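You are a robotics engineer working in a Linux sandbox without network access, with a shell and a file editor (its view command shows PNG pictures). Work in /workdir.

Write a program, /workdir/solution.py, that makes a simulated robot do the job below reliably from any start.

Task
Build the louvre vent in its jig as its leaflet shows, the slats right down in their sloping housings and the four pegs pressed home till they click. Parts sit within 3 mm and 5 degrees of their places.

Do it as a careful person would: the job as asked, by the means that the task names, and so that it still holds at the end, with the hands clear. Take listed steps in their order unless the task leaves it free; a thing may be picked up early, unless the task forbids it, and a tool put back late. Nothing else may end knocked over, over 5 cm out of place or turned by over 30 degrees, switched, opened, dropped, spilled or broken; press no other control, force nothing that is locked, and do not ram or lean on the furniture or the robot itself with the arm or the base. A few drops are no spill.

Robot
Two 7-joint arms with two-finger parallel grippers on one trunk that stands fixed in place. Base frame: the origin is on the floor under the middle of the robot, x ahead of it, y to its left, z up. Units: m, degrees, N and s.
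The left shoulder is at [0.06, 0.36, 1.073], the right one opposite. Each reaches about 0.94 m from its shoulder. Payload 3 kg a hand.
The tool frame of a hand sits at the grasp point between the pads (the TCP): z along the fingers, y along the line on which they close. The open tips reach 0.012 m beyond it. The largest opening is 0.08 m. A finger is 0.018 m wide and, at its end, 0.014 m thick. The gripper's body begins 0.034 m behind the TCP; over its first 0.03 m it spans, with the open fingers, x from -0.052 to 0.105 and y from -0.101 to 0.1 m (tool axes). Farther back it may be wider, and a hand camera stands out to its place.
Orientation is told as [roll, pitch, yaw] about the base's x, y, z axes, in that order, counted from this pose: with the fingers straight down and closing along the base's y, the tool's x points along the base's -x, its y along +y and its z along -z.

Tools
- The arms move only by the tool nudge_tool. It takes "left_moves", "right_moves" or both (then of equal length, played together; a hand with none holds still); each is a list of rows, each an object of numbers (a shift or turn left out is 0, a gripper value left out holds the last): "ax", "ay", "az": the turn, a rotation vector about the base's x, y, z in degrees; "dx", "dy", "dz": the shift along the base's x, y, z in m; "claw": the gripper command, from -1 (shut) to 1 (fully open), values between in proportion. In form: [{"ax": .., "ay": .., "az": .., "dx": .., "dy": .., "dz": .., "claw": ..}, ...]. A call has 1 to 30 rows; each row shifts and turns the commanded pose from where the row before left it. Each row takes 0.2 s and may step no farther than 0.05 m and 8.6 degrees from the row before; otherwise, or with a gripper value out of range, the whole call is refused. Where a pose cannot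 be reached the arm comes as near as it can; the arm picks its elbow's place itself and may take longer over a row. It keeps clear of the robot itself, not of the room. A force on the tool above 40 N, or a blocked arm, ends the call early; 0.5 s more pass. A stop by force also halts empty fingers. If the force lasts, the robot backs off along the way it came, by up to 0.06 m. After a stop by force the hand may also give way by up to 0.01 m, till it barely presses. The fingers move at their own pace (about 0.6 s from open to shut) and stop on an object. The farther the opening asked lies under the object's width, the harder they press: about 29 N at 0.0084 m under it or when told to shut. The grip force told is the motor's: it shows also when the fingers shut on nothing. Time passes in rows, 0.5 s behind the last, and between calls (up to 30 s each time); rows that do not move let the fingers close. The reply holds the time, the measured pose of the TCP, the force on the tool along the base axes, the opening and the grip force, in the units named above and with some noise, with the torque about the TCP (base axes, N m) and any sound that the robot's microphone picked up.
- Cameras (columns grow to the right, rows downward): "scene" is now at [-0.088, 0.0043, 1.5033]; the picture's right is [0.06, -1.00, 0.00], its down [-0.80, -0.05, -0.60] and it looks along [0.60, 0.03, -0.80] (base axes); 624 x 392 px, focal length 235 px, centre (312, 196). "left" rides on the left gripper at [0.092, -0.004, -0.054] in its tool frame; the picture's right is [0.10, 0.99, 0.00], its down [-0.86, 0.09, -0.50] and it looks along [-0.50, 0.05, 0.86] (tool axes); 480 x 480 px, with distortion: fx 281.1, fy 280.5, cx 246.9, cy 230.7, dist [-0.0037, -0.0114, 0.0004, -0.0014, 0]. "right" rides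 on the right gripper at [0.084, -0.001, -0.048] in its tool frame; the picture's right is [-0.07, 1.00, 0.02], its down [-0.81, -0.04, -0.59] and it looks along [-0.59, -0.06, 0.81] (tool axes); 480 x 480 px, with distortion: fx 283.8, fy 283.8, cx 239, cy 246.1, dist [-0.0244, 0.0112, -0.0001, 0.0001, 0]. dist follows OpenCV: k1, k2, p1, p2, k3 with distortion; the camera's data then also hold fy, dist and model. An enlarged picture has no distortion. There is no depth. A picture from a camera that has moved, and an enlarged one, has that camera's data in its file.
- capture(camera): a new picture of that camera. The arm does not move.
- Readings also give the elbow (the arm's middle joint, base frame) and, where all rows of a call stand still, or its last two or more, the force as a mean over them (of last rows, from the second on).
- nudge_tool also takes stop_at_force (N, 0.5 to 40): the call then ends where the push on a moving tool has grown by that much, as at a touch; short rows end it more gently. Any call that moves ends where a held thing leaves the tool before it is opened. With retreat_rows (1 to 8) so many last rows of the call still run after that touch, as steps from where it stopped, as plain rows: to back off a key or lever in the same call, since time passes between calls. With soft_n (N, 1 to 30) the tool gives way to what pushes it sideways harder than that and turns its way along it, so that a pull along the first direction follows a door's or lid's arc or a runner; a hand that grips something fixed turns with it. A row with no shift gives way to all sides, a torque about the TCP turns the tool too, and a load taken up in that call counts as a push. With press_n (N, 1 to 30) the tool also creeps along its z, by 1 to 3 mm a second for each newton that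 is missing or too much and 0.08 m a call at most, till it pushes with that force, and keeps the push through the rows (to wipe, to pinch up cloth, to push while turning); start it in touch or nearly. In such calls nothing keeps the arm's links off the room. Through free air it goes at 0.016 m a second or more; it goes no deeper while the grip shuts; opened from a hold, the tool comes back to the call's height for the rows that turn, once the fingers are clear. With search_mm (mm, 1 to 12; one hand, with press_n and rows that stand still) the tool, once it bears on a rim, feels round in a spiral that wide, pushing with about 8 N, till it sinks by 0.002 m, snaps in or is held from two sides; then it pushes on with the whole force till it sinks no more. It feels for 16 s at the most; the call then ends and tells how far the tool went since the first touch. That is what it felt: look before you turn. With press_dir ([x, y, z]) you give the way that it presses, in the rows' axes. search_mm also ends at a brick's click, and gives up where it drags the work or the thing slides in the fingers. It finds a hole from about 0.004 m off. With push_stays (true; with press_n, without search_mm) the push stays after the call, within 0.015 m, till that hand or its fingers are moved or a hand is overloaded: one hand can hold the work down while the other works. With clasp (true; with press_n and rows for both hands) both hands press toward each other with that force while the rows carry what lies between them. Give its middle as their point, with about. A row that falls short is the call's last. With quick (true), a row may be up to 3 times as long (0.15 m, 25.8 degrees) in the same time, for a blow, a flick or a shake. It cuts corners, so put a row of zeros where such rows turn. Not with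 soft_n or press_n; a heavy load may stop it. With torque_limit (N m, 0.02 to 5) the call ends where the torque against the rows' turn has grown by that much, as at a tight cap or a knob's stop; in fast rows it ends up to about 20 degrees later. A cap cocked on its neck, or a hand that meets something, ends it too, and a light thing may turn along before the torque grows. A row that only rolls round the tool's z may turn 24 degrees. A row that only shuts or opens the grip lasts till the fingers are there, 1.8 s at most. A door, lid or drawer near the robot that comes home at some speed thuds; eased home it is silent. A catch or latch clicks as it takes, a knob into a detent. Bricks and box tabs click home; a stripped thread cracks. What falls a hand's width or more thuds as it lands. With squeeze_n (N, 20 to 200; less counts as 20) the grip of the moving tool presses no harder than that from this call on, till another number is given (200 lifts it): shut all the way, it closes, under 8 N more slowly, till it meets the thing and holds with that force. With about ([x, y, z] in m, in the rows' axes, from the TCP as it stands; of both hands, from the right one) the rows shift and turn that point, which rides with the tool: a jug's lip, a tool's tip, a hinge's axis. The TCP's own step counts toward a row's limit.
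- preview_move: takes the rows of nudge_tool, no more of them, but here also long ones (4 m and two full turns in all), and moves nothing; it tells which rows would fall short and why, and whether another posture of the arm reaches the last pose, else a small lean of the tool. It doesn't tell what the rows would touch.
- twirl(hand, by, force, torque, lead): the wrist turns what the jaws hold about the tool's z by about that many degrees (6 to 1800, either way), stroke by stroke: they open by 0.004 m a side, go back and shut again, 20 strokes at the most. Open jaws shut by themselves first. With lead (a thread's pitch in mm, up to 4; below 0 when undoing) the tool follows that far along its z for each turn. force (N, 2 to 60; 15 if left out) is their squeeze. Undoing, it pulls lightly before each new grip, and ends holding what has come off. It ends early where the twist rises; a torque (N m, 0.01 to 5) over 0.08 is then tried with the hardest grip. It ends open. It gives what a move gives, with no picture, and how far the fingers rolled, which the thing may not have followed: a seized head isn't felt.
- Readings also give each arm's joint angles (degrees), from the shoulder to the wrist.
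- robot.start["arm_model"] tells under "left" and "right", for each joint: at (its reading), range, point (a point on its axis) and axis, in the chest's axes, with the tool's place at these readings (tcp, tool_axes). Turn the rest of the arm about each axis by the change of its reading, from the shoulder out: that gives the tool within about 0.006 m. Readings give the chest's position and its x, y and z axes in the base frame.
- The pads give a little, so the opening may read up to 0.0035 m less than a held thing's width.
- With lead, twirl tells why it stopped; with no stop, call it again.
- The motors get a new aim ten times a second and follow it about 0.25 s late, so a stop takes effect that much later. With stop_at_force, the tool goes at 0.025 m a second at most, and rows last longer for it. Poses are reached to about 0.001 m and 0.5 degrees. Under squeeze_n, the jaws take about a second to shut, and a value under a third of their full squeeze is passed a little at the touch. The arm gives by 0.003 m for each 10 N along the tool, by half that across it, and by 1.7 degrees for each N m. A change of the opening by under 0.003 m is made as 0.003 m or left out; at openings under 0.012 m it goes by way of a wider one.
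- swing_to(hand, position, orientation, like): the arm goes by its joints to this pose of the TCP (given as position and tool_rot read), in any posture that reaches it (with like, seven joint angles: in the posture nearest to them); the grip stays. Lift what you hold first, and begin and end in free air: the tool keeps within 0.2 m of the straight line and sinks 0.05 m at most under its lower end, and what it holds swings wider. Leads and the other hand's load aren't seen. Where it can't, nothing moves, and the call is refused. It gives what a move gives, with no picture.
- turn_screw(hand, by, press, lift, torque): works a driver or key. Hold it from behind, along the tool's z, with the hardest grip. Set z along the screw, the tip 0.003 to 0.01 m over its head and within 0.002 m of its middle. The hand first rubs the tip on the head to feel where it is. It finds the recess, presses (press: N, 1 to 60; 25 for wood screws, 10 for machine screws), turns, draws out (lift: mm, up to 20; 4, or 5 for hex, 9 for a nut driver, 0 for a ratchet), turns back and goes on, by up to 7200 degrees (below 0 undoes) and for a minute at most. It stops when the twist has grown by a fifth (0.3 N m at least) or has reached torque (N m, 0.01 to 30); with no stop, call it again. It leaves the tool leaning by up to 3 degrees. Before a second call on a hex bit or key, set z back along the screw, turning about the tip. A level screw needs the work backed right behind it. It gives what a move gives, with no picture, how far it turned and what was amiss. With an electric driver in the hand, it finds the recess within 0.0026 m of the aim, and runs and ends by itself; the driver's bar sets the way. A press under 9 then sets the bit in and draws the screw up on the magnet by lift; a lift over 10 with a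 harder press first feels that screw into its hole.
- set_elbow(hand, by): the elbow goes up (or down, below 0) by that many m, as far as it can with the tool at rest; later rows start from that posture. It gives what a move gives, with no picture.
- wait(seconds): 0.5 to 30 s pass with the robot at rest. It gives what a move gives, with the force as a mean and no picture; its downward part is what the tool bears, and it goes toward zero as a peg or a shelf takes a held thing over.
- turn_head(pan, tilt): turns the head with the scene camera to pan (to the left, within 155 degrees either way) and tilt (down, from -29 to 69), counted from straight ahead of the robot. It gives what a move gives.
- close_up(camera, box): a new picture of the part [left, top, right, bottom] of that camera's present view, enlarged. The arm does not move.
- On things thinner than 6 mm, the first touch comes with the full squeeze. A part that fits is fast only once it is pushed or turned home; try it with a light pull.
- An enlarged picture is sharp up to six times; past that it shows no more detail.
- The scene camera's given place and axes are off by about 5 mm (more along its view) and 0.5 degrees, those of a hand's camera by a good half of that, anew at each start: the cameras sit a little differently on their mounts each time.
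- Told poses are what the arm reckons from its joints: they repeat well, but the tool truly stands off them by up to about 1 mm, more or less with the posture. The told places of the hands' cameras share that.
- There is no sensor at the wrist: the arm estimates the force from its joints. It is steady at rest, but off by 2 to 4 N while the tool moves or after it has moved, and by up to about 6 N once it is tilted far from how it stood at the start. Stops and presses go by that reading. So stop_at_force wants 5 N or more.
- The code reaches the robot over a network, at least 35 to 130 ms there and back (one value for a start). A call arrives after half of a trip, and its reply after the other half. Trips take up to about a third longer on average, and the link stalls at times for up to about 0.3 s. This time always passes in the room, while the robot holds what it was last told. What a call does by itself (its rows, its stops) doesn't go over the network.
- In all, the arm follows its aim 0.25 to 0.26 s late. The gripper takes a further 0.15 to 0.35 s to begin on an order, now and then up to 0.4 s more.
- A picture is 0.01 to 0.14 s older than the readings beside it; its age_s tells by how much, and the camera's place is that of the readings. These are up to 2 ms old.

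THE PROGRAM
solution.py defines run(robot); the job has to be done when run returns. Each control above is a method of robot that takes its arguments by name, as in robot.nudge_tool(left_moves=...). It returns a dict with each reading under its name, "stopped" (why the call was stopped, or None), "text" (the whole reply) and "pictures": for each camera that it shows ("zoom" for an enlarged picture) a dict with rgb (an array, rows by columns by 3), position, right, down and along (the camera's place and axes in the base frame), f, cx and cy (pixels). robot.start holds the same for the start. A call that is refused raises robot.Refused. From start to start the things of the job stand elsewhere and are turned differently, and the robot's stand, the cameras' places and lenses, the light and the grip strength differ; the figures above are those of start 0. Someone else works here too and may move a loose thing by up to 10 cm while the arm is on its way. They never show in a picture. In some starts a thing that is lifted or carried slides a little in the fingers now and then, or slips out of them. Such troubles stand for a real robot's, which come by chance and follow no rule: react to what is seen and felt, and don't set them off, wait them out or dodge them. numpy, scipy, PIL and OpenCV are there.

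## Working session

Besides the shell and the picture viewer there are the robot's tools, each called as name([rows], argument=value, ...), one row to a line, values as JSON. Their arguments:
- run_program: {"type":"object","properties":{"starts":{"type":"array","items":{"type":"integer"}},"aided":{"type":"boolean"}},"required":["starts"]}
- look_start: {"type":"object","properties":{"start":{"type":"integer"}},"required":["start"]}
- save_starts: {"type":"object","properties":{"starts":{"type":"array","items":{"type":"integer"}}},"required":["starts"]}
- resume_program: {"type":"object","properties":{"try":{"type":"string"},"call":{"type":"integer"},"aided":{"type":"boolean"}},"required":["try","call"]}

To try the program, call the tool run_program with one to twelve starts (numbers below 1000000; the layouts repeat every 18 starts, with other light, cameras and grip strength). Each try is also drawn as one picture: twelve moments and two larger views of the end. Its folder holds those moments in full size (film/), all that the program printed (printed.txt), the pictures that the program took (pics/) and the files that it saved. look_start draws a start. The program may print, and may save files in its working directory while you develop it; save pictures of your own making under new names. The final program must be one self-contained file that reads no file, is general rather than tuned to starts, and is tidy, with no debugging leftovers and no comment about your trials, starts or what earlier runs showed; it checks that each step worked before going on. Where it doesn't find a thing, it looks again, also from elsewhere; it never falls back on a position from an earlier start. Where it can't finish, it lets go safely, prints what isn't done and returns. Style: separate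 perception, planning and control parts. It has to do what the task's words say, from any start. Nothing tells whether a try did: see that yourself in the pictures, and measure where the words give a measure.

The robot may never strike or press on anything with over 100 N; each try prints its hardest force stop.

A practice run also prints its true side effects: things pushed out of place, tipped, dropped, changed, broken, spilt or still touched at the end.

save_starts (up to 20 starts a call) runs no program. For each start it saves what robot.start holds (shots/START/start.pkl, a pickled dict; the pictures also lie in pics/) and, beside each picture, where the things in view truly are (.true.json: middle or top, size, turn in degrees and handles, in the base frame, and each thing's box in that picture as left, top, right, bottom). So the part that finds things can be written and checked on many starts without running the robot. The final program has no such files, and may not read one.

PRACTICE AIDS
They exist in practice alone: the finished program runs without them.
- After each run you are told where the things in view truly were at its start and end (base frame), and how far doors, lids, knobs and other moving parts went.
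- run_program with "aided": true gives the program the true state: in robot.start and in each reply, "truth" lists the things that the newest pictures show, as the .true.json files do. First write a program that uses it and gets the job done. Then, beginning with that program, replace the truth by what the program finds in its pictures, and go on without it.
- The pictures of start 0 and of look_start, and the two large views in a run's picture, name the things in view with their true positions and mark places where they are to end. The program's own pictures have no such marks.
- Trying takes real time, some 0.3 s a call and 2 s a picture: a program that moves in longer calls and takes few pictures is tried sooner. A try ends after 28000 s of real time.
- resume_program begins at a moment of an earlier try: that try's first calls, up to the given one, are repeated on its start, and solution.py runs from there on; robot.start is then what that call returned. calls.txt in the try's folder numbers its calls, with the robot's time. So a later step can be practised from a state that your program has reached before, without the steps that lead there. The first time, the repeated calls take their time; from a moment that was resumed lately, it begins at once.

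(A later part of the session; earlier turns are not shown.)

```bash
cd /workdir; cat dev/m1.py dev/m2.py; cat dev/t_kin.py; python3 -c "
import json
t=json.load(open('runs/010_start0/truth.json'))
for x in t: print(x)
"; ls runs/010_start0 runs/010_start0/pics; cat runs/010_start0/pics/*scene.json | head -30
```

```text
from meas import *
D='/workdir/runs/006_start0/pics/%03d_zoom'
v={k:V(D%k) for k in [6,7,8,12,13,15,19,24,28,33,34,35,39,40,41,46,47,51,56,61,62,66]}
def stile(p,sd=1):
    m=M();w,l,h=p['w']/2,100,p['h'];l2=l-p['lap'];h2=p['h2']
    for sx in(1,-1):
        if sx!=sd: m.seg([sx*w,-l2,h],[sx*w,l2,h],Z,sx*X,16)
        m.seg([sx*w,-l,0],[sx*w,l,0],sx*X,None,16)
        for sy in(1,-1):
            m.seg([sx*w,sy*l2,h2],[sx*w,sy*l,h2],Z,sx*X,4);m.seg([sx*w,sy*l,0],[sx*w,sy*l,h2],sy*Y,sx*X,4);m.seg([sx*w,sy*l2,h],[sx*w,sy*l2,h2],sy*Y,sx*X,4)
    for sy in(1,-1):
        m.seg([-w,sy*l2,h],[w,sy*l2,h],Z,sy*Y,5);m.seg([-w,sy*l,h2],[w,sy*l,h2],Z,sy*Y,5);m.seg([-w,sy*l,0],[w,sy*l,0],sy*Y,None,5)
        m.circ([0,sy*p['hy'],h2],p['hr'])
    a=np.radians(p['ang']);d=np.array([0,np.sin(a),-np.cos(a)]);nn=np.array([0,np.cos(a),np.sin(a)]);g=p['gap']/2;gy=g/np.cos(a);xi=sd*(w-p['dep']);xo=sd*w;last=-l2
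    for k in range(4):
        y=p['y0']+k*p['pitch'];c=np.array([xo,y,h]);b=c+d*p['len']
        m.seg([xo,last,h],[xo,y-gy,h],Z,sd*X,4);last=y+gy
        m.seg([xi,y-gy,h],[xi,y+gy,h],Z,None,4)
        for s in(1,-1): m.seg([xi,y+s*gy,h],[xo,y+s*gy,h],Z,None,4);m.seg(c+s*gy*Y,b+s*g*nn,sd*X,None,7)
        m.seg(b-g*nn,b+g*nn,sd*X,None,4)
    m.seg([xo,last,h],[xo,l2,h],Z,sd*X,4)
    m.box([-w,-l,0],[w,l,h2]);m.box([-w,-l2,0],[w,l2,h]);return m.done()
def rail(p):
    m=M();w,l,h=p['rw']/2,p['rl']/2,p['rh'];l2=l-p['rlap'];h2=p['rh2']
    for sy in(1,-1):
        m.seg([-l,sy*w,h],[l,sy*w,h],Z,sy*Y,16);m.seg([-l2,sy*w,0],[l2,sy*w,0],sy*Y,None,12)
        for sx in(1,-1):
            m.seg([sx*l2,sy*w,h2],[sx*l,sy*w,h2],sy*Y,None,4);m.seg([sx*l,sy*w,h],[sx*l,sy*w,h2],sy*Y,sx*X,4);m.seg([sx*l2,sy*w,0],[sx*l2,sy*w,h2],sy*Y,sx*X,4)
    for sx in(1,-1):
        m.seg([sx*l,-w,h],[sx*l,w,h],Z,sx*X,5);m.seg([sx*l,-w,h2],[sx*l,w,h2],sx*X,None,5);m.circ([sx*p['rhx'],0,h],p['rhr'])
    m.box([-l,-w,h2],[l,w,h]);m.box([-l2,-w,0],[l2,w,h]);return m.done()
par=dict(z=718,lx=363,ly=69,la=-18,rx=282,ry=158,ra=-4,ax=387,ay=-118,aa=-5,w=22,h=40,lap=22.5,h2=20,hy=89,hr=4.4,ang=45,gap=9.5,dep=11.5,y0=-62,pitch=34,len=37,rw=22,rl=160,rh=40,rlap=22.5,rh2=20,rhx=69,rhr=4.5)
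from m1 import *
def fence(m,A,B,u0,u1,l,z0,h,ch,chz):
    # A across, B along
    P=lambda u,w,z:A*u+B*w+Z*z
    prof=[(u0,z0),(u0,z0+h-chz),(u0+ch,z0+h),(u1-ch,z0+h),(u1,z0+h-chz),(u1,z0)]
    ns=[-A,(Z-A)/2**.5,Z,(Z+A)/2**.5,A]
    for i in range(1,5): m.seg(P(prof[i][0],-l,prof[i][1]),P(prof[i][0],l,prof[i][1]),ns[i-1],ns[i],10)
    for s in(1,-1):
        for i in (0,2,4): m.seg(P(prof[i][0],s*l,prof[i][1]),P(prof[i+1][0],s*l,prof[i+1][1]),ns[i],s*B,3)
        m.seg(P(u0,s*l,z0),P(u1,s*l,z0),s*B,None,3)
    m.box(P(u0,-l,z0-2),P(u1,l,z0+h-chz));m.box(P(u0+ch,-l,z0),P(u1-ch,l,z0+h))
def jig(p):
    m=M();a,b,h=p['jw'],p['jl'],p['jh']
    for s in(1,-1):
        m.seg([s*a,-b,h],[s*a,-62,h],Z,s*X,8);m.seg([s*a,b,h],[s*a,62,h],Z,s*X,8);m.seg([-a,s*b,h],[a,s*b,h],Z,s*Y,16)
        m.seg([s*a,-b,0],[s*a,b,0],s*X,None,16);m.seg([-a,s*b,0],[a,s*b,0],s*Y,None,16)
        m.circ([0,s*p['sy'],h],p['sr'])
        for t in(1,-1): m.seg([s*a,t*b,0],[s*a,t*b,h],s*X,t*Y,3)
        fence(m,s*X,Y,p['o0'],p['o1'],p['ol'],h,p['oh'],p['ch'],p['chz']);fence(m,s*X,Y,p['i0'],p['i1'],p['il'],h,p['ih'],p['ich'],p['ichz']);fence(m,s*Y,X,p['e0'],p['e1'],p['el'],h,p['eh'],p['ch'],p['chz'])
    return m.done()
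def slat(p):
    m=M();l,w,z0,h=p['sl']/2,p['sw']/2,p['sz'],p['sz']+p['sh']
    for s in(1,-1):
        m.seg([-l,s*w,h],[l,s*w,h],Z,s*Y,14);m.seg([s*l,-w,h],[s*l,w,h],Z,s*X,3);m.seg([s*l,-w,z0],[s*l,w,z0],s*X,None,3);m.seg([-40,s*w,z0],[40,s*w,z0],s*Y,None,6)
        for t in(1,-1): m.seg([s*l,t*w,z0],[s*l,t*w,h],s*X,t*Y,6)
    return m.done()
def block(p):
    m=M();l,w,h=p['bl']/2,p['bw']/2,p['bh']
    for s in(1,-1):
        m.seg([-l,s*w,h],[l,s*w,h],Z,s*Y,14);m.seg([s*l,-w,h],[s*l,w,h],Z,s*X,5);m.seg([s*l,-w,0],[s*l,w,0],s*X,None,5)
        for t in(1,-1): m.seg([s*l,t*w,0],[s*l,t*w,h],s*X,t*Y,6)
    for k in range(4): m.circ([(k-1.5)*p['bp'],0,h],p['br'])
    return m.done()
par.update({'z': 717.06, 'lx': 363.16, 'ly': 69.18, 'la': -18.19, 'rx': 281.51, 'ry': 158.26, 'ra': -4.25, 'ax': 387.55, 'ay': -117.05, 'aa': -4.49, 'ang': 40.04, 'gap': 8.89, 'dep': 11.99, 'y0': -63.8, 'pitch': 32.98, 'len': 40.75})
fix=dict(par)
b=(v[62].at(192,316,.753)+v[62].at(295,113,.753))*500;print(b)
par=dict(z=717,lx=363.16,ly=69.18,la=-18.19,ax=387.55,ay=-117.05,aa=-4.49,jx=566,jy=90,ja=3.8,jw=96,jl=114,jh=12,sy=45,sr=3.3,o0=80.5,o1=94.5,ol=60,oh=10,ch=2,chz=3,i0=43.5,i1=57.5,il=60,ih=5,ich=2,ichz=3,e0=101,e1=112.5,el=80,eh=10,
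  sl=138,sw=8,sz=5,sh=37,s1x=781,s1y=88,s1a=7,s2x=780,s2y=127,s2a=4,cx=784,cy=27,ca=1,bx=b[0],by=b[1],ba=3.8,bl=160,bw=26,bh=35,bp=44,br=4.5)
ms,mr=stile(fix),rail(fix)
p=bundle(par,[(jig,pose('j'),[v[k] for k in(6,12,13,15,19,24,34,35)]),(slat,pose('s1'),[v[61],v[66],v[62]]),(slat,pose('s2'),[v[61],v[66]]),(block,pose('b'),[v[62],v[24]]),(lambda p:mr,pose('c'),[v[62],v[24]]),(lambda p:ms,pose('l'),[v[39]])],ranges=(16,10,8,5,3,2,2))
import pickle,time
exec(open('src/a_geometry.py').read());exec(open('src/d_kinematics.py').read())
np.set_printoptions(precision=4,suppress=True,linewidth=150)
d=pickle.load(open('../shots/0/start.pkl','rb'))
for h,q in (('left',[-4.3,-34.0,-9.0,131.8,-5.2,81.9,-11.0]),('right',[-20.3,88.2,62.7,104.6,-31.7,8.0,-67.7])):
    k=Kinematics(d['arm_model'][h],frame(np.transpose(d['chest axes']),d['chest position']))
    print(k.signs,k.upper,k.fore,k.hand)
    P=k.forward(q)[0];print(P[0,:3,3],Rotation.from_matrix(P[0,:3,:3]@np.diag([-1,1,-1])).as_euler('xyz',degrees=True))
    t=time.time();i,J=k.solutions(np.repeat(P,200,0),4);print(time.time()-t,len(i));J=J[i==0]
    print(np.abs(k.forward(J)[0]-P).max(),J[np.argmin(k.strain(J))],k.strain(J).min())
{'name': 'left stile', 'centre': [0.363, 0.069, 0.738], 'size': [0.022, 0.2, 0.04], 'yaw': -18.0, 'tilt': 0, 'foot_top_z': [0.718, 0.758]}
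{'name': 'lapped rail', 'centre': [0.387, -0.118, 0.738], 'size': [0.16, 0.022, 0.04], 'yaw': -5.0, 'tilt': 0, 'foot_top_z': [0.718, 0.758]}
{'name': 'right stile', 'centre': [0.282, 0.158, 0.738], 'size': [0.022, 0.2, 0.04], 'yaw': -4.0, 'tilt': 0, 'foot_top_z': [0.718, 0.758]}
{'name': 'lapped rail', 'centre': [0.784, 0.027, 0.738], 'size': [0.16, 0.022, 0.04], 'yaw': -179.0, 'tilt': 0, 'foot_top_z': [0.718, 0.758]}
{'name': 'cedar slat', 'centre': [0.781, 0.088, 0.742], 'size': [0.138, 0.008, 0.037], 'yaw': 7.0, 'tilt': 0, 'foot_top_z': [0.723, 0.76]}
{'name': 'cedar slat', 'centre': [0.78, 0.127, 0.742], 'size': [0.138, 0.008, 0.037], 'yaw': 4.0, 'tilt': 0, 'foot_top_z': [0.723, 0.76]}
{'name': 'cedar slat', 'centre': [0.776, 0.155, 0.742], 'size': [0.138, 0.008, 0.037], 'yaw': 4.0, 'tilt': 0, 'foot_top_z': [0.723, 0.76]}
{'name': 'cedar slat', 'centre': [0.773, 0.198, 0.742], 'size': [0.138, 0.008, 0.037], 'yaw': 4.0, 'tilt': 0, 'foot_top_z': [0.723, 0.76]}
{'name': 'oak peg', 'centre': [0.562, -0.076, 0.724], 'size': [0.014, 0.014, 0.05], 'yaw': -112.0, 'tilt': 85, 'foot_top_z': [0.713, 0.734]}
{'name': 'oak peg', 'centre': [0.744, -0.072, 0.724], 'size': [0.014, 0.014, 0.05], 'yaw': -97.0, 'tilt': 85, 'foot_top_z': [0.713, 0.734]}
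{'name': 'oak peg', 'centre': [0.818, -0.034, 0.724], 'size': [0.014, 0.014, 0.05], 'yaw': 103.0, 'tilt': 85, 'foot_top_z': [0.713, 0.734]}
{'name': 'oak peg', 'centre': [0.843, -0.099, 0.724], 'size': [0.014, 0.014, 0.05], 'yaw': -110.0, 'tilt': 85, 'foot_top_z': [0.713, 0.734]}
runs/010_start0:
calls.txt
film
film.png
pics
printed.txt
solution.py
truth.json

runs/010_start0/pics:
000_left.json
000_left.png
000_right.json
000_right.png
000_scene.json
000_scene.png
002_scene.json
002_scene.png
{"position": [-0.088, 0.0043, 1.5033], "right": [0.057, -0.9984, 0.0], "down": [-0.798, -0.0456, -0.6009], "along": [0.5999, 0.0343, -0.7993], "f": 235.3, "cx": 312.0, "cy": 196.0, "age_s": 0.111}{"position": [-0.0879, 0.0043, 1.5033], "right": [0.0566, -0.9984, -0.0001], "down": [-0.798, -0.0452, -0.6009], "along": [0.5999, 0.0341, -0.7993], "f": 235.3, "cx": 312.0, "cy": 196.0, "age_s": 0.104}
```

View /workdir/start0/pics/000_scene.png

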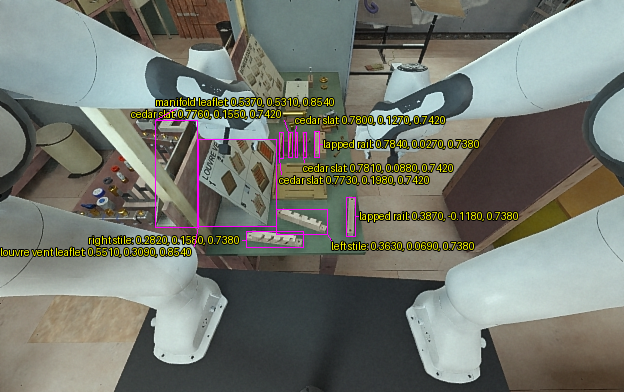

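```bash
cd /workdir; python3 - <<'E'
import cv2,glob,numpy as np
fs=[glob.glob(f'runs/01[01]_start{k}/pics/002_scene.png')[0] for k in range(18)]
ims=[cv2.imread(f)[20:340,130:490] for f in fs]
for k,i in enumerate(ims): cv2.putText(i,str(k),(3,14),0,.5,(0,255,255),1)
ims+=[ims[0]*0]*2
cv2.imwrite('pics/a.png',np.vstack([np.hstack(ims[i:i+5]) for i in range(0,20,5)]))
E
```

```text
(no output)
```

View /workdir/pics/a.png

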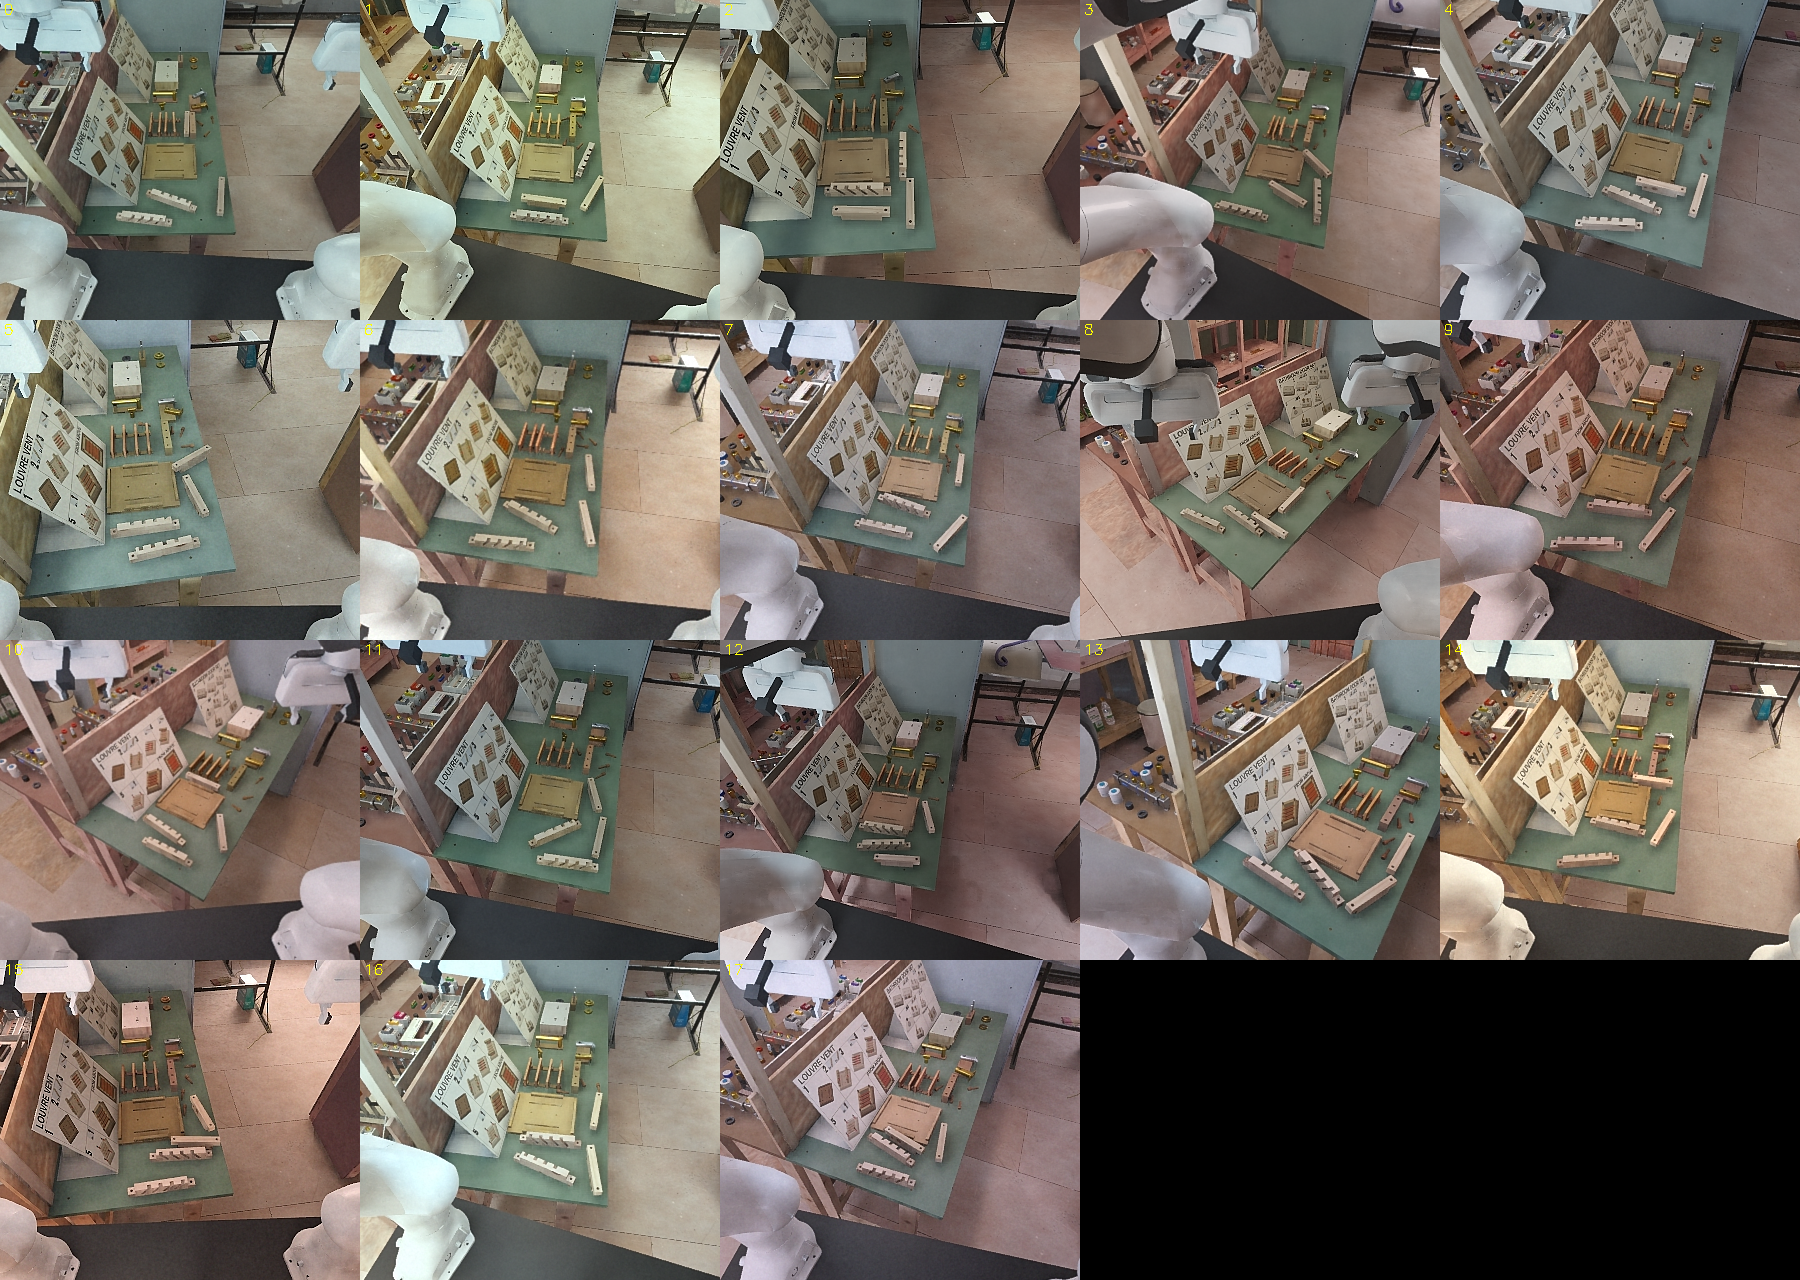

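```bash
cd /workdir; cat runs/003_start0/pics/*zoom.json | head -c 900; echo; cat > solution.py <<'E'
import numpy as np, json, cv2
def run(robot):
    s=robot.start
    L=np.array(s['left_position']);R=np.array(s['right_position'])
    dl=np.array([(L[0]-.06)*-.2,(L[1]-.36)*-.2,1.24-L[2]])/12; dr=(np.array([.38,-.33,1.22])-R)/12
    row=lambda d:dict(dx=float(d[0]),dy=float(d[1]),dz=float(d[2]))
    r=robot.nudge_tool(left_moves=[row(dl)]*12,right_moves=[row(dr)]*12)
    r=robot.close_up(camera='scene',box=[62,39,562,353]);p=r['pictures']['zoom'];json.dump(r['truth'],open('truth.json','w'))
    im=p['rgb'].astype(np.float32)
    g=((im[...,1]-im[...,0])/(im[...,1]+im[...,0]+10)>.04).astype(np.uint8)
    n,lab,st,_=cv2.connectedComponentsWithStats(cv2.morphologyEx(g,cv2.MORPH_OPEN,np.ones((3,3))))
    v,u=np.nonzero(lab==1+np.argmax(st[1:,4]))
    d=np.outer((u-p['cx'])/p['f'],p['right'])+np.outer((v-p['cy'])/p['f'],p['down'])+p['along']
    P=p['position']+d*((.72-p['position'][2])/d[:,2:]);P=P[np.hypot(P[:,0],P[:,1])<1.02]
    p=s['pictures']['scene']
    def uv(P):
        d=np.array(P)-p['position'];return np.stack([p['cx']+p['f']*(d@p['right'])/(d@p['along']),p['cy']+p['f']*(d@p['down'])/(d@p['along'])],1)
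    q=uv(np.r_[P,P+[0,0,.05]])
    lo,hi=q.min(0),q.max(0);m=(lo+hi)/2
    w=int(p['f']*.48);h=int(w*392/624);n=np.ceil((hi-lo)/[w-2,h-2]).astype(int)
    print(n)
    for i in range(n[0]):
        for j in range(n[1]):
            x=int(m[0]+(i-n[0]/2)*(w-2));y=int(m[1]+(j-n[1]/2)*(h-2))
            robot.close_up(camera='scene',box=[x,y,x+w,y+h])
E
```

```text
{"position": [-0.0878, 0.0044, 1.5033], "right": [0.0567, -0.9984, 0.0], "down": [-0.7981, -0.0453, -0.6008], "along": [0.5999, 0.034, -0.7994], "f": 1537.5, "cx": 377.3, "cy": 300.5, "age_s": 0.119}{"position": [-0.0878, 0.0044, 1.5033], "right": [0.0567, -0.9984, 0.0], "down": [-0.7981, -0.0453, -0.6008], "along": [0.5999, 0.034, -0.7994], "f": 1835.6, "cx": 327.6, "cy": 593.8, "age_s": 0.132}{"position": [-0.0879, 0.0044, 1.5033], "right": [0.0567, -0.9984, 0.0], "down": [-0.7981, -0.0453, -0.6008], "along": [0.5999, 0.034, -0.7994], "f": 1223.7, "cx": 374.4, "cy": 45.2, "age_s": 0.135}{"position": [0.5506, -0.0749, 0.9474], "right": [-0.9974, 0.0727, 0.0054], "down": [0.045, 0.5555, 0.8303], "along": [0.0573, 0.8284, -0.5573], "f": 373.6, "cx": 238.6, "cy": 248.0, "age_s": 0.135}{"position": [0.5506, -0.0751, 0.9474], "right": [-0.9973, 0.0731, 0.0055], "down": [0.0452, 0.5553, 0.830
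```

run_program(starts=[1], aided=true)

```text
start 1: the program ran to its end; ended at 3 s after 11 calls; force stops 0; side effects: none; picture: runs/012_start1/film.png
truly, at the start (base frame, m): left stile middle [0.62, -0.001, 0.736], turned -99.0 degrees; lapped rail middle [0.444, -0.05, 0.736], turned -18.0 degrees; right stile middle [0.298, 0.12, 0.736], turned 7.0 degrees; lapped rail middle [0.364, 0.121, 0.736], turned -84.0 degrees; cedar slat middle [0.787, 0.155, 0.74], turned 9.0 degrees; cedar slat middle [0.781, 0.199, 0.74], turned 9.0 degrees; cedar slat middle [0.774, 0.243, 0.74], turned 9.0 degrees; cedar slat middle [0.767, 0.287, 0.74], turned 9.0 degrees; oak peg middle [0.703, 0.035, 0.722], turned -23.0 degrees; oak peg middle [0.711, 0.104, 0.722], turned -70.0 degrees; oak peg middle [0.847, 0.063, 0.722], turned 31.0 degrees; oak peg middle [0.873, 0.132, 0.722], turned 125.0 degrees; louvre vent leaflet middle [0.536, 0.376, 0.85], turned 9.0 degrees; manifold leaflet middle [0.502, 0.596, 0.85], turned -171.0 degrees
truly, at the end (base frame, m): left stile middle [0.62, -0.001, 0.736], turned -99.0 degrees; lapped rail middle [0.444, -0.05, 0.736], turned -18.0 degrees; right stile middle [0.298, 0.12, 0.736], turned 7.0 degrees; lapped rail middle [0.364, 0.121, 0.736], turned -84.0 degrees; cedar slat middle [0.787, 0.155, 0.74], turned 9.0 degrees; cedar slat middle [0.781, 0.199, 0.74], turned 9.0 degrees; cedar slat middle [0.774, 0.243, 0.74], turned 9.0 degrees; cedar slat middle [0.767, 0.287, 0.74], turned 9.0 degrees; oak peg middle [0.703, 0.035, 0.722], turned -23.0 degrees; oak peg middle [0.711, 0.104, 0.722], turned -70.0 degrees; oak peg middle [0.847, 0.063, 0.722], turned 31.0 degrees; oak peg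 middle [0.873, 0.132, 0.722], turned 125.0 degrees
[3 3]
```

run_program(starts=[0,2,3,4,5,6,7,8,9,10,11,12], aided=true)

```text
start 0: the program ran to its end; ended at 4 s after 10 calls; force stops 0; side effects: none; picture: runs/013_start0/film.png
truly, at the start (base frame, m): left stile middle [0.363, 0.069, 0.738], turned -18.0 degrees; lapped rail middle [0.387, -0.118, 0.738], turned -5.0 degrees; right stile middle [0.282, 0.158, 0.738], turned -4.0 degrees; lapped rail middle [0.784, 0.027, 0.738], turned -179.0 degrees; cedar slat middle [0.781, 0.088, 0.742], turned 7.0 degrees; cedar slat middle [0.78, 0.127, 0.742], turned 4.0 degrees; cedar slat middle [0.776, 0.155, 0.742], turned 4.0 degrees; cedar slat middle [0.773, 0.198, 0.742], turned 4.0 degrees; oak peg middle [0.562, -0.076, 0.724], turned -112.0 degrees; oak peg middle [0.744, -0.072, 0.724], turned -97.0 degrees; oak peg middle [0.818, -0.034, 0.724], turned 103.0 degrees; oak peg middle [0.843, -0.099, 0.724], turned -110.0 degrees; louvre vent leaflet middle [0.551, 0.309, 0.854], turned 4.0 degrees; manifold leaflet middle [0.537, 0.531, 0.854], turned -176.0 degrees
truly, at the end (base frame, m): left stile middle [0.363, 0.069, 0.738], turned -18.0 degrees; lapped rail middle [0.387, -0.118, 0.738], turned -5.0 degrees; right stile middle [0.282, 0.158, 0.738], turned -4.0 degrees; lapped rail middle [0.784, 0.027, 0.738], turned -179.0 degrees; cedar slat middle [0.781, 0.088, 0.742], turned 7.0 degrees; cedar slat middle [0.78, 0.127, 0.742], turned 4.0 degrees; cedar slat middle [0.776, 0.155, 0.742], turned 4.0 degrees; cedar slat middle [0.773, 0.198, 0.742], turned 4.0 degrees; oak peg middle [0.562, -0.076, 0.724], turned -112.0 degrees; oak peg middle [0.744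, -0.072, 0.724], turned -97.0 degrees; oak peg middle [0.818, -0.034, 0.724], turned 103.0 degrees; oak peg middle [0.843, -0.099, 0.724], turned -110.0 degrees
[4 2]

start 2: the program ran to its end; ended at 3 s after 8 calls; force stops 0; side effects: none; picture: runs/013_start2/film.png
truly, at the start (base frame, m): left stile middle [0.438, 0.181, 0.739], turned -175.0 degrees; lapped rail middle [0.398, 0.015, 0.739], turned -176.0 degrees; right stile middle [0.602, 0.052, 0.739], turned -86.0 degrees; lapped rail middle [0.354, 0.155, 0.739], turned -87.0 degrees; cedar slat middle [0.788, 0.177, 0.738], turned 3.0 degrees; cedar slat middle [0.776, 0.25, 0.743], turned 8.0 degrees; cedar slat middle [0.77, 0.294, 0.743], turned 8.0 degrees; cedar slat middle [0.764, 0.338, 0.743], turned 8.0 degrees; oak peg middle [0.737, 0.019, 0.725], turned -128.0 degrees; oak peg middle [0.749, 0.103, 0.725], turned -123.0 degrees; oak peg middle [0.901, 0.2, 0.725], turned -125.0 degrees; oak peg middle [0.836, 0.084, 0.725], turned -137.0 degrees; louvre vent leaflet middle [0.534, 0.43, 0.854], turned 8.0 degrees; manifold leaflet middle [0.505, 0.651, 0.854], turned -172.0 degrees
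truly, at the end (base frame, m): left stile middle [0.438, 0.181, 0.739], turned -175.0 degrees; lapped rail middle [0.398, 0.015, 0.739], turned -176.0 degrees; right stile middle [0.602, 0.052, 0.739], turned -86.0 degrees; lapped rail middle [0.354, 0.155, 0.739], turned -87.0 degrees; cedar slat middle [0.788, 0.177, 0.738], turned 3.0 degrees; cedar slat middle [0.776, 0.25, 0.743], turned 8.0 degrees; cedar slat middle [0.77, 0.294, 0.743], turned 8.0 degrees; cedar slat middle [0.764, 0.338, 0.743], turned 8.0 degrees; oak peg middle [0.737, 0.019, 0.725], turned -128.0 degrees; oak peg middle [0.749, 0.103, 0.725], turned -123.0 degrees; oak peg middle [0.901, 0.2, 0.725], turned -125.0 degrees; oak peg middle [0.836, 0.084, 0.725], turned -137.0 degrees
[2 3]

start 3: the program ran to its end; ended at 4 s after 3 calls; force stops 0; side effects: none; picture: runs/013_start3/film.png
truly, at the start (base frame, m): left stile middle [0.485, 0.095, 0.733], turned -71.0 degrees; lapped rail middle [0.45, 0.202, 0.733], turned -102.0 degrees; right stile middle [0.311, 0.325, 0.733], turned 10.0 degrees; lapped rail middle [0.65, 0.154, 0.734], turned -122.0 degrees; cedar slat middle [0.812, 0.319, 0.737], turned 11.0 degrees; cedar slat middle [0.803, 0.377, 0.737], turned 13.0 degrees; cedar slat middle [0.795, 0.403, 0.737], turned 11.0 degrees; cedar slat middle [0.79, 0.428, 0.737], turned 12.0 degrees; oak peg middle [0.776, 0.194, 0.719], turned -71.0 degrees; oak peg middle [0.723, 0.285, 0.719], turned 5.0 degrees; oak peg middle [0.881, 0.186, 0.719], turned -99.0 degrees; oak peg middle [0.887, 0.307, 0.719], turned 153.0 degrees; louvre vent leaflet middle [0.551, 0.525, 0.836], turned 11.0 degrees
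truly, at the end (base frame, m): left stile middle [0.485, 0.095, 0.733], turned -71.0 degrees; lapped rail middle [0.45, 0.202, 0.733], turned -102.0 degrees; right stile middle [0.311, 0.325, 0.733], turned 10.0 degrees; lapped rail middle [0.65, 0.154, 0.734], turned -122.0 degrees; cedar slat middle [0.812, 0.319, 0.737], turned 11.0 degrees; cedar slat middle [0.803, 0.377, 0.737], turned 13.0 degrees; cedar slat middle [0.795, 0.403, 0.737], turned 11.0 degrees; cedar slat middle [0.79, 0.428, 0.737], turned 12.0 degrees; oak peg middle [0.776, 0.194, 0.719], turned -71.0 degrees; oak peg middle [0.723, 0.285, 0.719], turned 5.0 degrees; oak peg middle [0.881, 0.186, 0.719], turned -99.0 degrees; oak peg middle [0.887, 0.307, 0.719], turned 153.0 degrees
[1 1]

start 4: the program ran to its end; ended at 4 s after 8 calls; force stops 0; side effects: none; picture: runs/013_start4/film.png
truly, at the start (base frame, m): left stile middle [0.378, 0.127, 0.738], turned -9.0 degrees; lapped rail middle [0.448, -0.069, 0.738], turned 174.0 degrees; right stile middle [0.279, 0.167, 0.738], turned -166.0 degrees; lapped rail middle [0.446, 0.05, 0.738], turned 90.0 degrees; cedar slat middle [0.784, 0.06, 0.737], turned -1.0 degrees; cedar slat middle [0.782, 0.122, 0.742], turned -2.0 degrees; cedar slat middle [0.783, 0.164, 0.742], turned -2.0 degrees; cedar slat middle [0.781, 0.191, 0.742], turned -1.0 degrees; oak peg middle [0.615, -0.068, 0.724], turned -38.0 degrees; oak peg middle [0.721, 0.01, 0.745], turned 127.0 degrees; oak peg middle [0.696, -0.081, 0.724], turned -56.0 degrees; oak peg middle [0.816, -0.024, 0.724], turned -141.0 degrees; louvre vent leaflet middle [0.572, 0.338, 0.853], turned -2.0 degrees; manifold leaflet middle [0.579, 0.56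, 0.853], turned 178.0 degrees
truly, at the end (base frame, m): left stile middle [0.378, 0.127, 0.738], turned -9.0 degrees; lapped rail middle [0.448, -0.069, 0.738], turned 174.0 degrees; right stile middle [0.279, 0.167, 0.738], turned -166.0 degrees; lapped rail middle [0.446, 0.05, 0.738], turned 90.0 degrees; cedar slat middle [0.784, 0.06, 0.737], turned -1.0 degrees; cedar slat middle [0.782, 0.122, 0.742], turned -2.0 degrees; cedar slat middle [0.783, 0.164, 0.742], turned -2.0 degrees; cedar slat middle [0.781, 0.191, 0.742], turned -1.0 degrees; oak peg middle [0.615, -0.068, 0.724], turned -38.0 degrees; oak peg middle [0.721, 0.01, 0.745], turned 127.0 degrees; oak peg middle [0.696, -0.081, 0.724], turned -56.0 degrees; oak peg middle [0.816, -0.024, 0.724], turned -141.0 degrees
[2 3]

start 5: the program ran to its end; ended at 4 s after 6 calls; force stops 0; side effects: none; picture: runs/013_start5/film.png
truly, at the start (base frame, m): left stile middle [0.393, 0.102, 0.746], turned 9.0 degrees; lapped rail middle [0.504, -0.048, 0.746], turned 21.0 degrees; right stile middle [0.323, 0.043, 0.746], turned -165.0 degrees; lapped rail middle [0.669, -0.044, 0.747], turned -52.0 degrees; cedar slat middle [0.778, 0.117, 0.75], turned 7.0 degrees; cedar slat middle [0.773, 0.161, 0.75], turned 7.0 degrees; cedar slat middle [0.767, 0.204, 0.75], turned 7.0 degrees; cedar slat middle [0.761, 0.247, 0.75], turned 7.0 degrees; oak peg middle [0.756, -0.029, 0.732], turned 160.0 degrees; oak peg middle [0.835, -0.009, 0.732], turned 166.0 degrees; oak peg middle [0.849, 0.029, 0.732], turned 4.0 degrees; oak peg middle [0.882, 0.14, 0.732], turned -98.0 degrees; louvre vent leaflet middle [0.541, 0.344, 0.861], turned 8.0 degrees; manifold leaflet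 middle [0.503, 0.562, 0.861], turned -173.0 degrees
truly, at the end (base frame, m): left stile middle [0.393, 0.102, 0.746], turned 9.0 degrees; lapped rail middle [0.504, -0.048, 0.746], turned 21.0 degrees; right stile middle [0.323, 0.043, 0.746], turned -165.0 degrees; lapped rail middle [0.669, -0.044, 0.747], turned -52.0 degrees; cedar slat middle [0.778, 0.117, 0.75], turned 7.0 degrees; cedar slat middle [0.773, 0.161, 0.75], turned 7.0 degrees; cedar slat middle [0.767, 0.204, 0.75], turned 7.0 degrees; cedar slat middle [0.761, 0.247, 0.75], turned 7.0 degrees; oak peg middle [0.756, -0.029, 0.732], turned 160.0 degrees; oak peg middle [0.835, -0.009, 0.732], turned 166.0 degrees; oak peg middle [0.849, 0.029, 0.732], turned 4.0 degrees; oak peg middle [0.882, 0.14, 0.732], turned -98.0 degrees
[2 2]

start 6: the program ran to its end; ended at 3 s after 6 calls; force stops 0; side effects: none; picture: runs/013_start6/film.png
truly, at the start (base frame, m): left stile middle [0.413, 0.106, 0.736], turned -26.0 degrees; lapped rail middle [0.4, -0.08, 0.736], turned 11.0 degrees; right stile middle [0.308, 0.181, 0.736], turned 0.0 degrees; lapped rail middle [0.622, -0.091, 0.736], turned 4.0 degrees; cedar slat middle [0.793, 0.052, 0.739], turned -4.0 degrees; cedar slat middle [0.801, 0.112, 0.739], turned -6.0 degrees; cedar slat middle [0.799, 0.139, 0.739], turned -4.0 degrees; cedar slat middle [0.801, 0.183, 0.739], turned -4.0 degrees; oak peg middle [0.741, 0.021, 0.721], turned 163.0 degrees; oak peg middle [0.786, -0.064, 0.721], turned 79.0 degrees; oak peg middle [0.819, -0.107, 0.721], turned 32.0 degrees; oak peg middle [0.856, -0.056, 0.721], turned -148.0 degrees; louvre vent leaflet middle [0.595, 0.32, 0.849], turned -4.0 degrees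; manifold leaflet middle [0.609, 0.542, 0.849], turned 176.0 degrees
truly, at the end (base frame, m): left stile middle [0.413, 0.106, 0.736], turned -26.0 degrees; lapped rail middle [0.4, -0.08, 0.736], turned 11.0 degrees; right stile middle [0.308, 0.181, 0.736], turned 0.0 degrees; lapped rail middle [0.622, -0.091, 0.736], turned 4.0 degrees; cedar slat middle [0.793, 0.052, 0.739], turned -4.0 degrees; cedar slat middle [0.801, 0.112, 0.739], turned -6.0 degrees; cedar slat middle [0.799, 0.139, 0.739], turned -4.0 degrees; cedar slat middle [0.801, 0.183, 0.739], turned -4.0 degrees; oak peg middle [0.741, 0.021, 0.721], turned 163.0 degrees; oak peg middle [0.786, -0.064, 0.721], turned 79.0 degrees; oak peg middle [0.819, -0.107, 0.721], turned 32.0 degrees; oak peg middle [0.856, -0.056, 0.721], turned -148.0 degrees
[2 2]

start 7: the program ran to its end; ended at 4 s after 8 calls; force stops 0; side effects: none; picture: runs/013_start7/film.png
truly, at the start (base frame, m): left stile middle [0.453, 0.109, 0.735], turned 168.0 degrees; lapped rail middle [0.363, -0.067, 0.735], turned -32.0 degrees; right stile middle [0.341, 0.161, 0.735], turned 177.0 degrees; lapped rail middle [0.662, -0.083, 0.735], turned 178.0 degrees; cedar slat middle [0.816, 0.061, 0.739], turned -2.0 degrees; cedar slat middle [0.818, 0.123, 0.739], turned -4.0 degrees; cedar slat middle [0.819, 0.149, 0.739], turned -2.0 degrees; cedar slat middle [0.821, 0.193, 0.739], turned -2.0 degrees; oak peg middle [0.682, -0.037, 0.721], turned -107.0 degrees; oak peg middle [0.742, -0.032, 0.721], turned 89.0 degrees; oak peg middle [0.812, -0.075, 0.721], turned -91.0 degrees; oak peg middle [0.867, 0.016, 0.721], turned -54.0 degrees; louvre vent leaflet middle [0.61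, 0.323, 0.85], turned -2.0 degrees; manifold leaflet middle [0.618, 0.546, 0.85], turned 178.0 degrees; brass bathroom bolt middle [0.925, -0.044, 0.737], turned -14.0 degrees
truly, at the end (base frame, m): left stile middle [0.453, 0.109, 0.735], turned 168.0 degrees; lapped rail middle [0.363, -0.067, 0.735], turned -32.0 degrees; right stile middle [0.341, 0.161, 0.735], turned 177.0 degrees; lapped rail middle [0.662, -0.083, 0.735], turned 178.0 degrees; cedar slat middle [0.816, 0.061, 0.739], turned -2.0 degrees; cedar slat middle [0.818, 0.123, 0.739], turned -4.0 degrees; cedar slat middle [0.819, 0.149, 0.739], turned -2.0 degrees; cedar slat middle [0.821, 0.193, 0.739], turned -2.0 degrees; oak peg middle [0.682, -0.037, 0.721], turned -107.0 degrees; oak peg middle [0.742, -0.032, 0.721], turned 89.0 degrees; oak peg middle [0.812, -0.075, 0.721], turned -91.0 degrees; oak peg middle [0.867, 0.016, 0.721], turned -54.0 degrees
[2 3]

start 8: the program ran to its end; ended at 3 s after 3 calls; force stops 0; side effects: none; picture: runs/013_start8/film.png
truly, at the start (base frame, m): left stile middle [0.521, -0.013, 0.741], turned -47.0 degrees; lapped rail middle [0.476, -0.107, 0.741], turned 44.0 degrees; right stile middle [0.535, 0.135, 0.741], turned 146.0 degrees; lapped rail middle [0.588, -0.214, 0.741], turned -46.0 degrees; cedar slat middle [0.779, -0.284, 0.744], turned -48.0 degrees; cedar slat middle [0.812, -0.248, 0.744], turned -57.0 degrees; cedar slat middle [0.84, -0.229, 0.744], turned -48.0 degrees; cedar slat middle [0.87, -0.202, 0.744], turned -48.0 degrees; oak peg middle [0.614, -0.377, 0.727], turned -111.0 degrees; oak peg middle [0.868, -0.402, 0.727], turned -100.0 degrees; oak peg middle [0.714, -0.462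, 0.727], turned -177.0 degrees; oak peg middle [0.761, -0.417, 0.727], turned -117.0 degrees
truly, at the end (base frame, m): left stile middle [0.521, -0.013, 0.741], turned -47.0 degrees; lapped rail middle [0.476, -0.107, 0.741], turned 44.0 degrees; right stile middle [0.535, 0.135, 0.741], turned 146.0 degrees; lapped rail middle [0.588, -0.214, 0.741], turned -46.0 degrees; cedar slat middle [0.779, -0.284, 0.744], turned -48.0 degrees; cedar slat middle [0.812, -0.248, 0.744], turned -57.0 degrees; cedar slat middle [0.84, -0.229, 0.744], turned -48.0 degrees; cedar slat middle [0.87, -0.202, 0.744], turned -48.0 degrees; oak peg middle [0.614, -0.377, 0.727], turned -111.0 degrees; oak peg middle [0.868, -0.402, 0.727], turned -100.0 degrees; oak peg middle [0.714, -0.462, 0.727], turned -177.0 degrees; oak peg middle [0.761, -0.417, 0.727], turned -117.0 degrees
[1 1]

start 9: the program crashed; ended at 3 s after 2 calls; force stops 0; side effects: none; picture: runs/013_start9/film.png
truly, at the start (base frame, m): left stile middle [0.427, 0.223, 0.74], turned 11.0 degrees; lapped rail middle [0.389, 0.083, 0.74], turned -17.0 degrees; right stile middle [0.272, 0.269, 0.74], turned -161.0 degrees; lapped rail middle [0.584, 0.073, 0.74], turned -18.0 degrees; cedar slat middle [0.773, 0.228, 0.744], turned 2.0 degrees; cedar slat middle [0.772, 0.274, 0.744], turned 2.0 degrees; cedar slat middle [0.77, 0.32, 0.744], turned 2.0 degrees; cedar slat middle [0.769, 0.366, 0.744], turned 2.0 degrees; oak peg middle [0.687, 0.118, 0.725], turned -143.0 degrees; oak peg middle [0.733, 0.063, 0.725], turned -84.0 degrees; oak peg middle [0.835, 0.094, 0.725], turned -73.0 degrees; oak peg middle [0.808, 0.192, 0.725], turned -70.0 degrees; louvre vent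 leaflet middle [0.55, 0.479, 0.851], turned 2.0 degrees; manifold leaflet middle [0.552, 0.706, 0.851], turned 179.0 degrees; brass bathroom bolt middle [0.911, 0.142, 0.741], turned 2.0 degrees
truly, at the end (base frame, m): left stile middle [0.427, 0.223, 0.74], turned 11.0 degrees; lapped rail middle [0.389, 0.083, 0.74], turned -17.0 degrees; right stile middle [0.272, 0.269, 0.74], turned -161.0 degrees; lapped rail middle [0.584, 0.073, 0.74], turned -18.0 degrees; cedar slat middle [0.773, 0.228, 0.744], turned 2.0 degrees; cedar slat middle [0.772, 0.274, 0.744], turned 2.0 degrees; cedar slat middle [0.77, 0.32, 0.744], turned 2.0 degrees; cedar slat middle [0.769, 0.366, 0.744], turned 2.0 degrees; oak peg middle [0.687, 0.118, 0.725], turned -143.0 degrees; oak peg middle [0.733, 0.063, 0.725], turned -84.0 degrees; oak peg middle [0.835, 0.094, 0.725], turned -73.0 degrees; oak peg middle [0.808, 0.192, 0.725], turned -70.0 degrees
Traceback (most recent call last):
  File "solution.py", line 19, in run
    lo,hi=q.min(0),q.max(0);m=(lo+hi)/2
          ~~~~~^^^
ValueError: zero-size array to reduction operation minimum which has no identity

start 10: the program crashed; ended at 3 s after 2 calls; force stops 0; side effects: none; picture: runs/013_start10/film.png
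truly, at the start (base frame, m): left stile middle [0.461, 0.021, 0.746], turned -44.0 degrees; lapped rail middle [0.42, -0.187, 0.746], turned 176.0 degrees; right stile middle [0.367, 0.013, 0.746], turned 146.0 degrees; lapped rail middle [0.688, -0.153, 0.746], turned -128.0 degrees; cedar slat middle [0.749, -0.25, 0.75], turned -37.0 degrees; cedar slat middle [0.772, -0.215, 0.75], turned -36.0 degrees; cedar slat middle [0.8, -0.182, 0.75], turned -37.0 degrees; cedar slat middle [0.825, -0.148, 0.75], turned -37.0 degrees; oak peg middle [0.55, -0.272, 0.732], turned 97.0 degrees; oak peg middle [0.6, -0.334, 0.732], turned -142.0 degrees; oak peg middle [0.693, -0.405, 0.732], turned -167.0 degrees; oak peg middle [0.766, -0.302, 0.732], turned -150.0 degrees; louvre vent leaflet middle [0.727, 0.081, 0.85], turned -37.0 degrees; brass bathroom bolt middle [0.801, -0.407, 0.749], turned -37.0 degrees; brass thumbturn middle [0.871, -0.302, 0.747], turned 18.0 degrees; silver tubular latch middle [0.871, -0.464, 0.749], turned -37.0 degrees
truly, at the end (base frame, m): left stile middle [0.461, 0.021, 0.746], turned -44.0 degrees; lapped rail middle [0.42, -0.187, 0.746], turned 176.0 degrees; right stile middle [0.367, 0.013, 0.746], turned 146.0 degrees; lapped rail middle [0.688, -0.153, 0.746], turned -128.0 degrees; cedar slat middle [0.749, -0.25, 0.75], turned -37.0 degrees; cedar slat middle [0.772, -0.215, 0.75], turned -36.0 degrees; cedar slat middle [0.8, -0.182, 0.75], turned -37.0 degrees; cedar slat middle [0.825, -0.148, 0.75], turned -37.0 degrees; oak peg middle [0.55, -0.272, 0.732], turned 97.0 degrees; oak peg middle [0.6, -0.334, 0.732], turned -142.0 degrees; oak peg middle [0.693, -0.405, 0.732], turned -167.0 degrees; oak peg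 middle [0.766, -0.302, 0.732], turned -150.0 degrees
Traceback (most recent call last):
  File "solution.py", line 19, in run
    lo,hi=q.min(0),q.max(0);m=(lo+hi)/2
          ~~~~~^^^
ValueError: zero-size array to reduction operation minimum which has no identity

start 11: the program ran to its end; ended at 4 s after 8 calls; force stops 0; side effects: none; picture: runs/013_start11/film.png
truly, at the start (base frame, m): left stile middle [0.426, 0.06, 0.73], turned 37.0 degrees; lapped rail middle [0.431, -0.082, 0.73], turned -6.0 degrees; right stile middle [0.324, 0.007, 0.73], turned 2.0 degrees; lapped rail middle [0.61, -0.052, 0.73], turned 16.0 degrees; cedar slat middle [0.808, 0.06, 0.733], turned -2.0 degrees; cedar slat middle [0.81, 0.101, 0.733], turned -2.0 degrees; cedar slat middle [0.811, 0.141, 0.733], turned -2.0 degrees; cedar slat middle [0.813, 0.182, 0.733], turned -2.0 degrees; oak peg middle [0.733, -0.07, 0.717], turned -162.0 degrees; oak peg middle [0.788, -0.081, 0.717], turned -178.0 degrees; oak peg middle [0.862, -0.107, 0.717], turned -102.0 degrees; oak peg middle [0.86, 0.031, 0.717], turned 89.0 degrees; louvre vent leaflet middle [0.565, 0.324, 0.838], turned -3.0 degrees; manifold leaflet middle [0.608, 0.542, 0.838], turned 175.0 degrees; brass bathroom bolt middle [0.94, -0.043, 0.734], turned -2.0 degrees
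truly, at the end (base frame, m): left stile middle [0.426, 0.06, 0.73], turned 37.0 degrees; lapped rail middle [0.431, -0.082, 0.73], turned -6.0 degrees; right stile middle [0.324, 0.007, 0.73], turned 2.0 degrees; lapped rail middle [0.61, -0.052, 0.73], turned 16.0 degrees; cedar slat middle [0.808, 0.06, 0.733], turned -2.0 degrees; cedar slat middle [0.81, 0.101, 0.733], turned -2.0 degrees; cedar slat middle [0.811, 0.141, 0.733], turned -2.0 degrees; cedar slat middle [0.813, 0.182, 0.733], turned -2.0 degrees; oak peg middle [0.733, -0.07, 0.717], turned -162.0 degrees; oak peg middle [0.788, -0.081, 0.717], turned -178.0 degrees; oak peg middle [0.862, -0.107, 0.717], turned -102.0 degrees; oak peg middle [0.86, 0.031, 0.717], turned 89.0 degrees
[2 3]

start 12: the program ran to its end; ended at 3 s after 6 calls; force stops 0; side effects: none; picture: runs/013_start12/film.png
truly, at the start (base frame, m): left stile middle [0.494, 0.265, 0.739], turned -176.0 degrees; lapped rail middle [0.363, 0.169, 0.739], turned -79.0 degrees; right stile middle [0.417, 0.238, 0.739], turned 16.0 degrees; lapped rail middle [0.599, 0.1, 0.739], turned 22.0 degrees; cedar slat middle [0.825, 0.226, 0.738], turned 0.0 degrees; cedar slat middle [0.821, 0.291, 0.743], turned 4.0 degrees; cedar slat middle [0.825, 0.336, 0.743], turned 3.0 degrees; cedar slat middle [0.823, 0.381, 0.743], turned 3.0 degrees; oak peg middle [0.882, 0.087, 0.724], turned -34.0 degrees; oak peg middle [0.736, 0.098, 0.724], turned 150.0 degrees; oak peg middle [0.862, 0.151, 0.724], turned -81.0 degrees; oak peg middle [0.896, 0.183, 0.746], turned 3.0 degrees; louvre vent leaflet middle [0.613, 0.494, 0.854], turned 4.0 degrees; manifold leaflet middle [0.588, 0.713, 0.854], turned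 -177.0 degrees
truly, at the end (base frame, m): left stile middle [0.494, 0.265, 0.739], turned -176.0 degrees; lapped rail middle [0.363, 0.169, 0.739], turned -79.0 degrees; right stile middle [0.417, 0.238, 0.739], turned 16.0 degrees; lapped rail middle [0.599, 0.1, 0.739], turned 22.0 degrees; cedar slat middle [0.825, 0.226, 0.738], turned 0.0 degrees; cedar slat middle [0.821, 0.291, 0.743], turned 4.0 degrees; cedar slat middle [0.825, 0.336, 0.743], turned 3.0 degrees; cedar slat middle [0.823, 0.381, 0.743], turned 3.0 degrees; oak peg middle [0.882, 0.087, 0.724], turned -34.0 degrees; oak peg middle [0.736, 0.098, 0.724], turned 150.0 degrees; oak peg middle [0.862, 0.151, 0.724], turned -81.0 degrees; oak peg middle [0.896, 0.183, 0.746], turned 3.0 degrees
[2 2]
```

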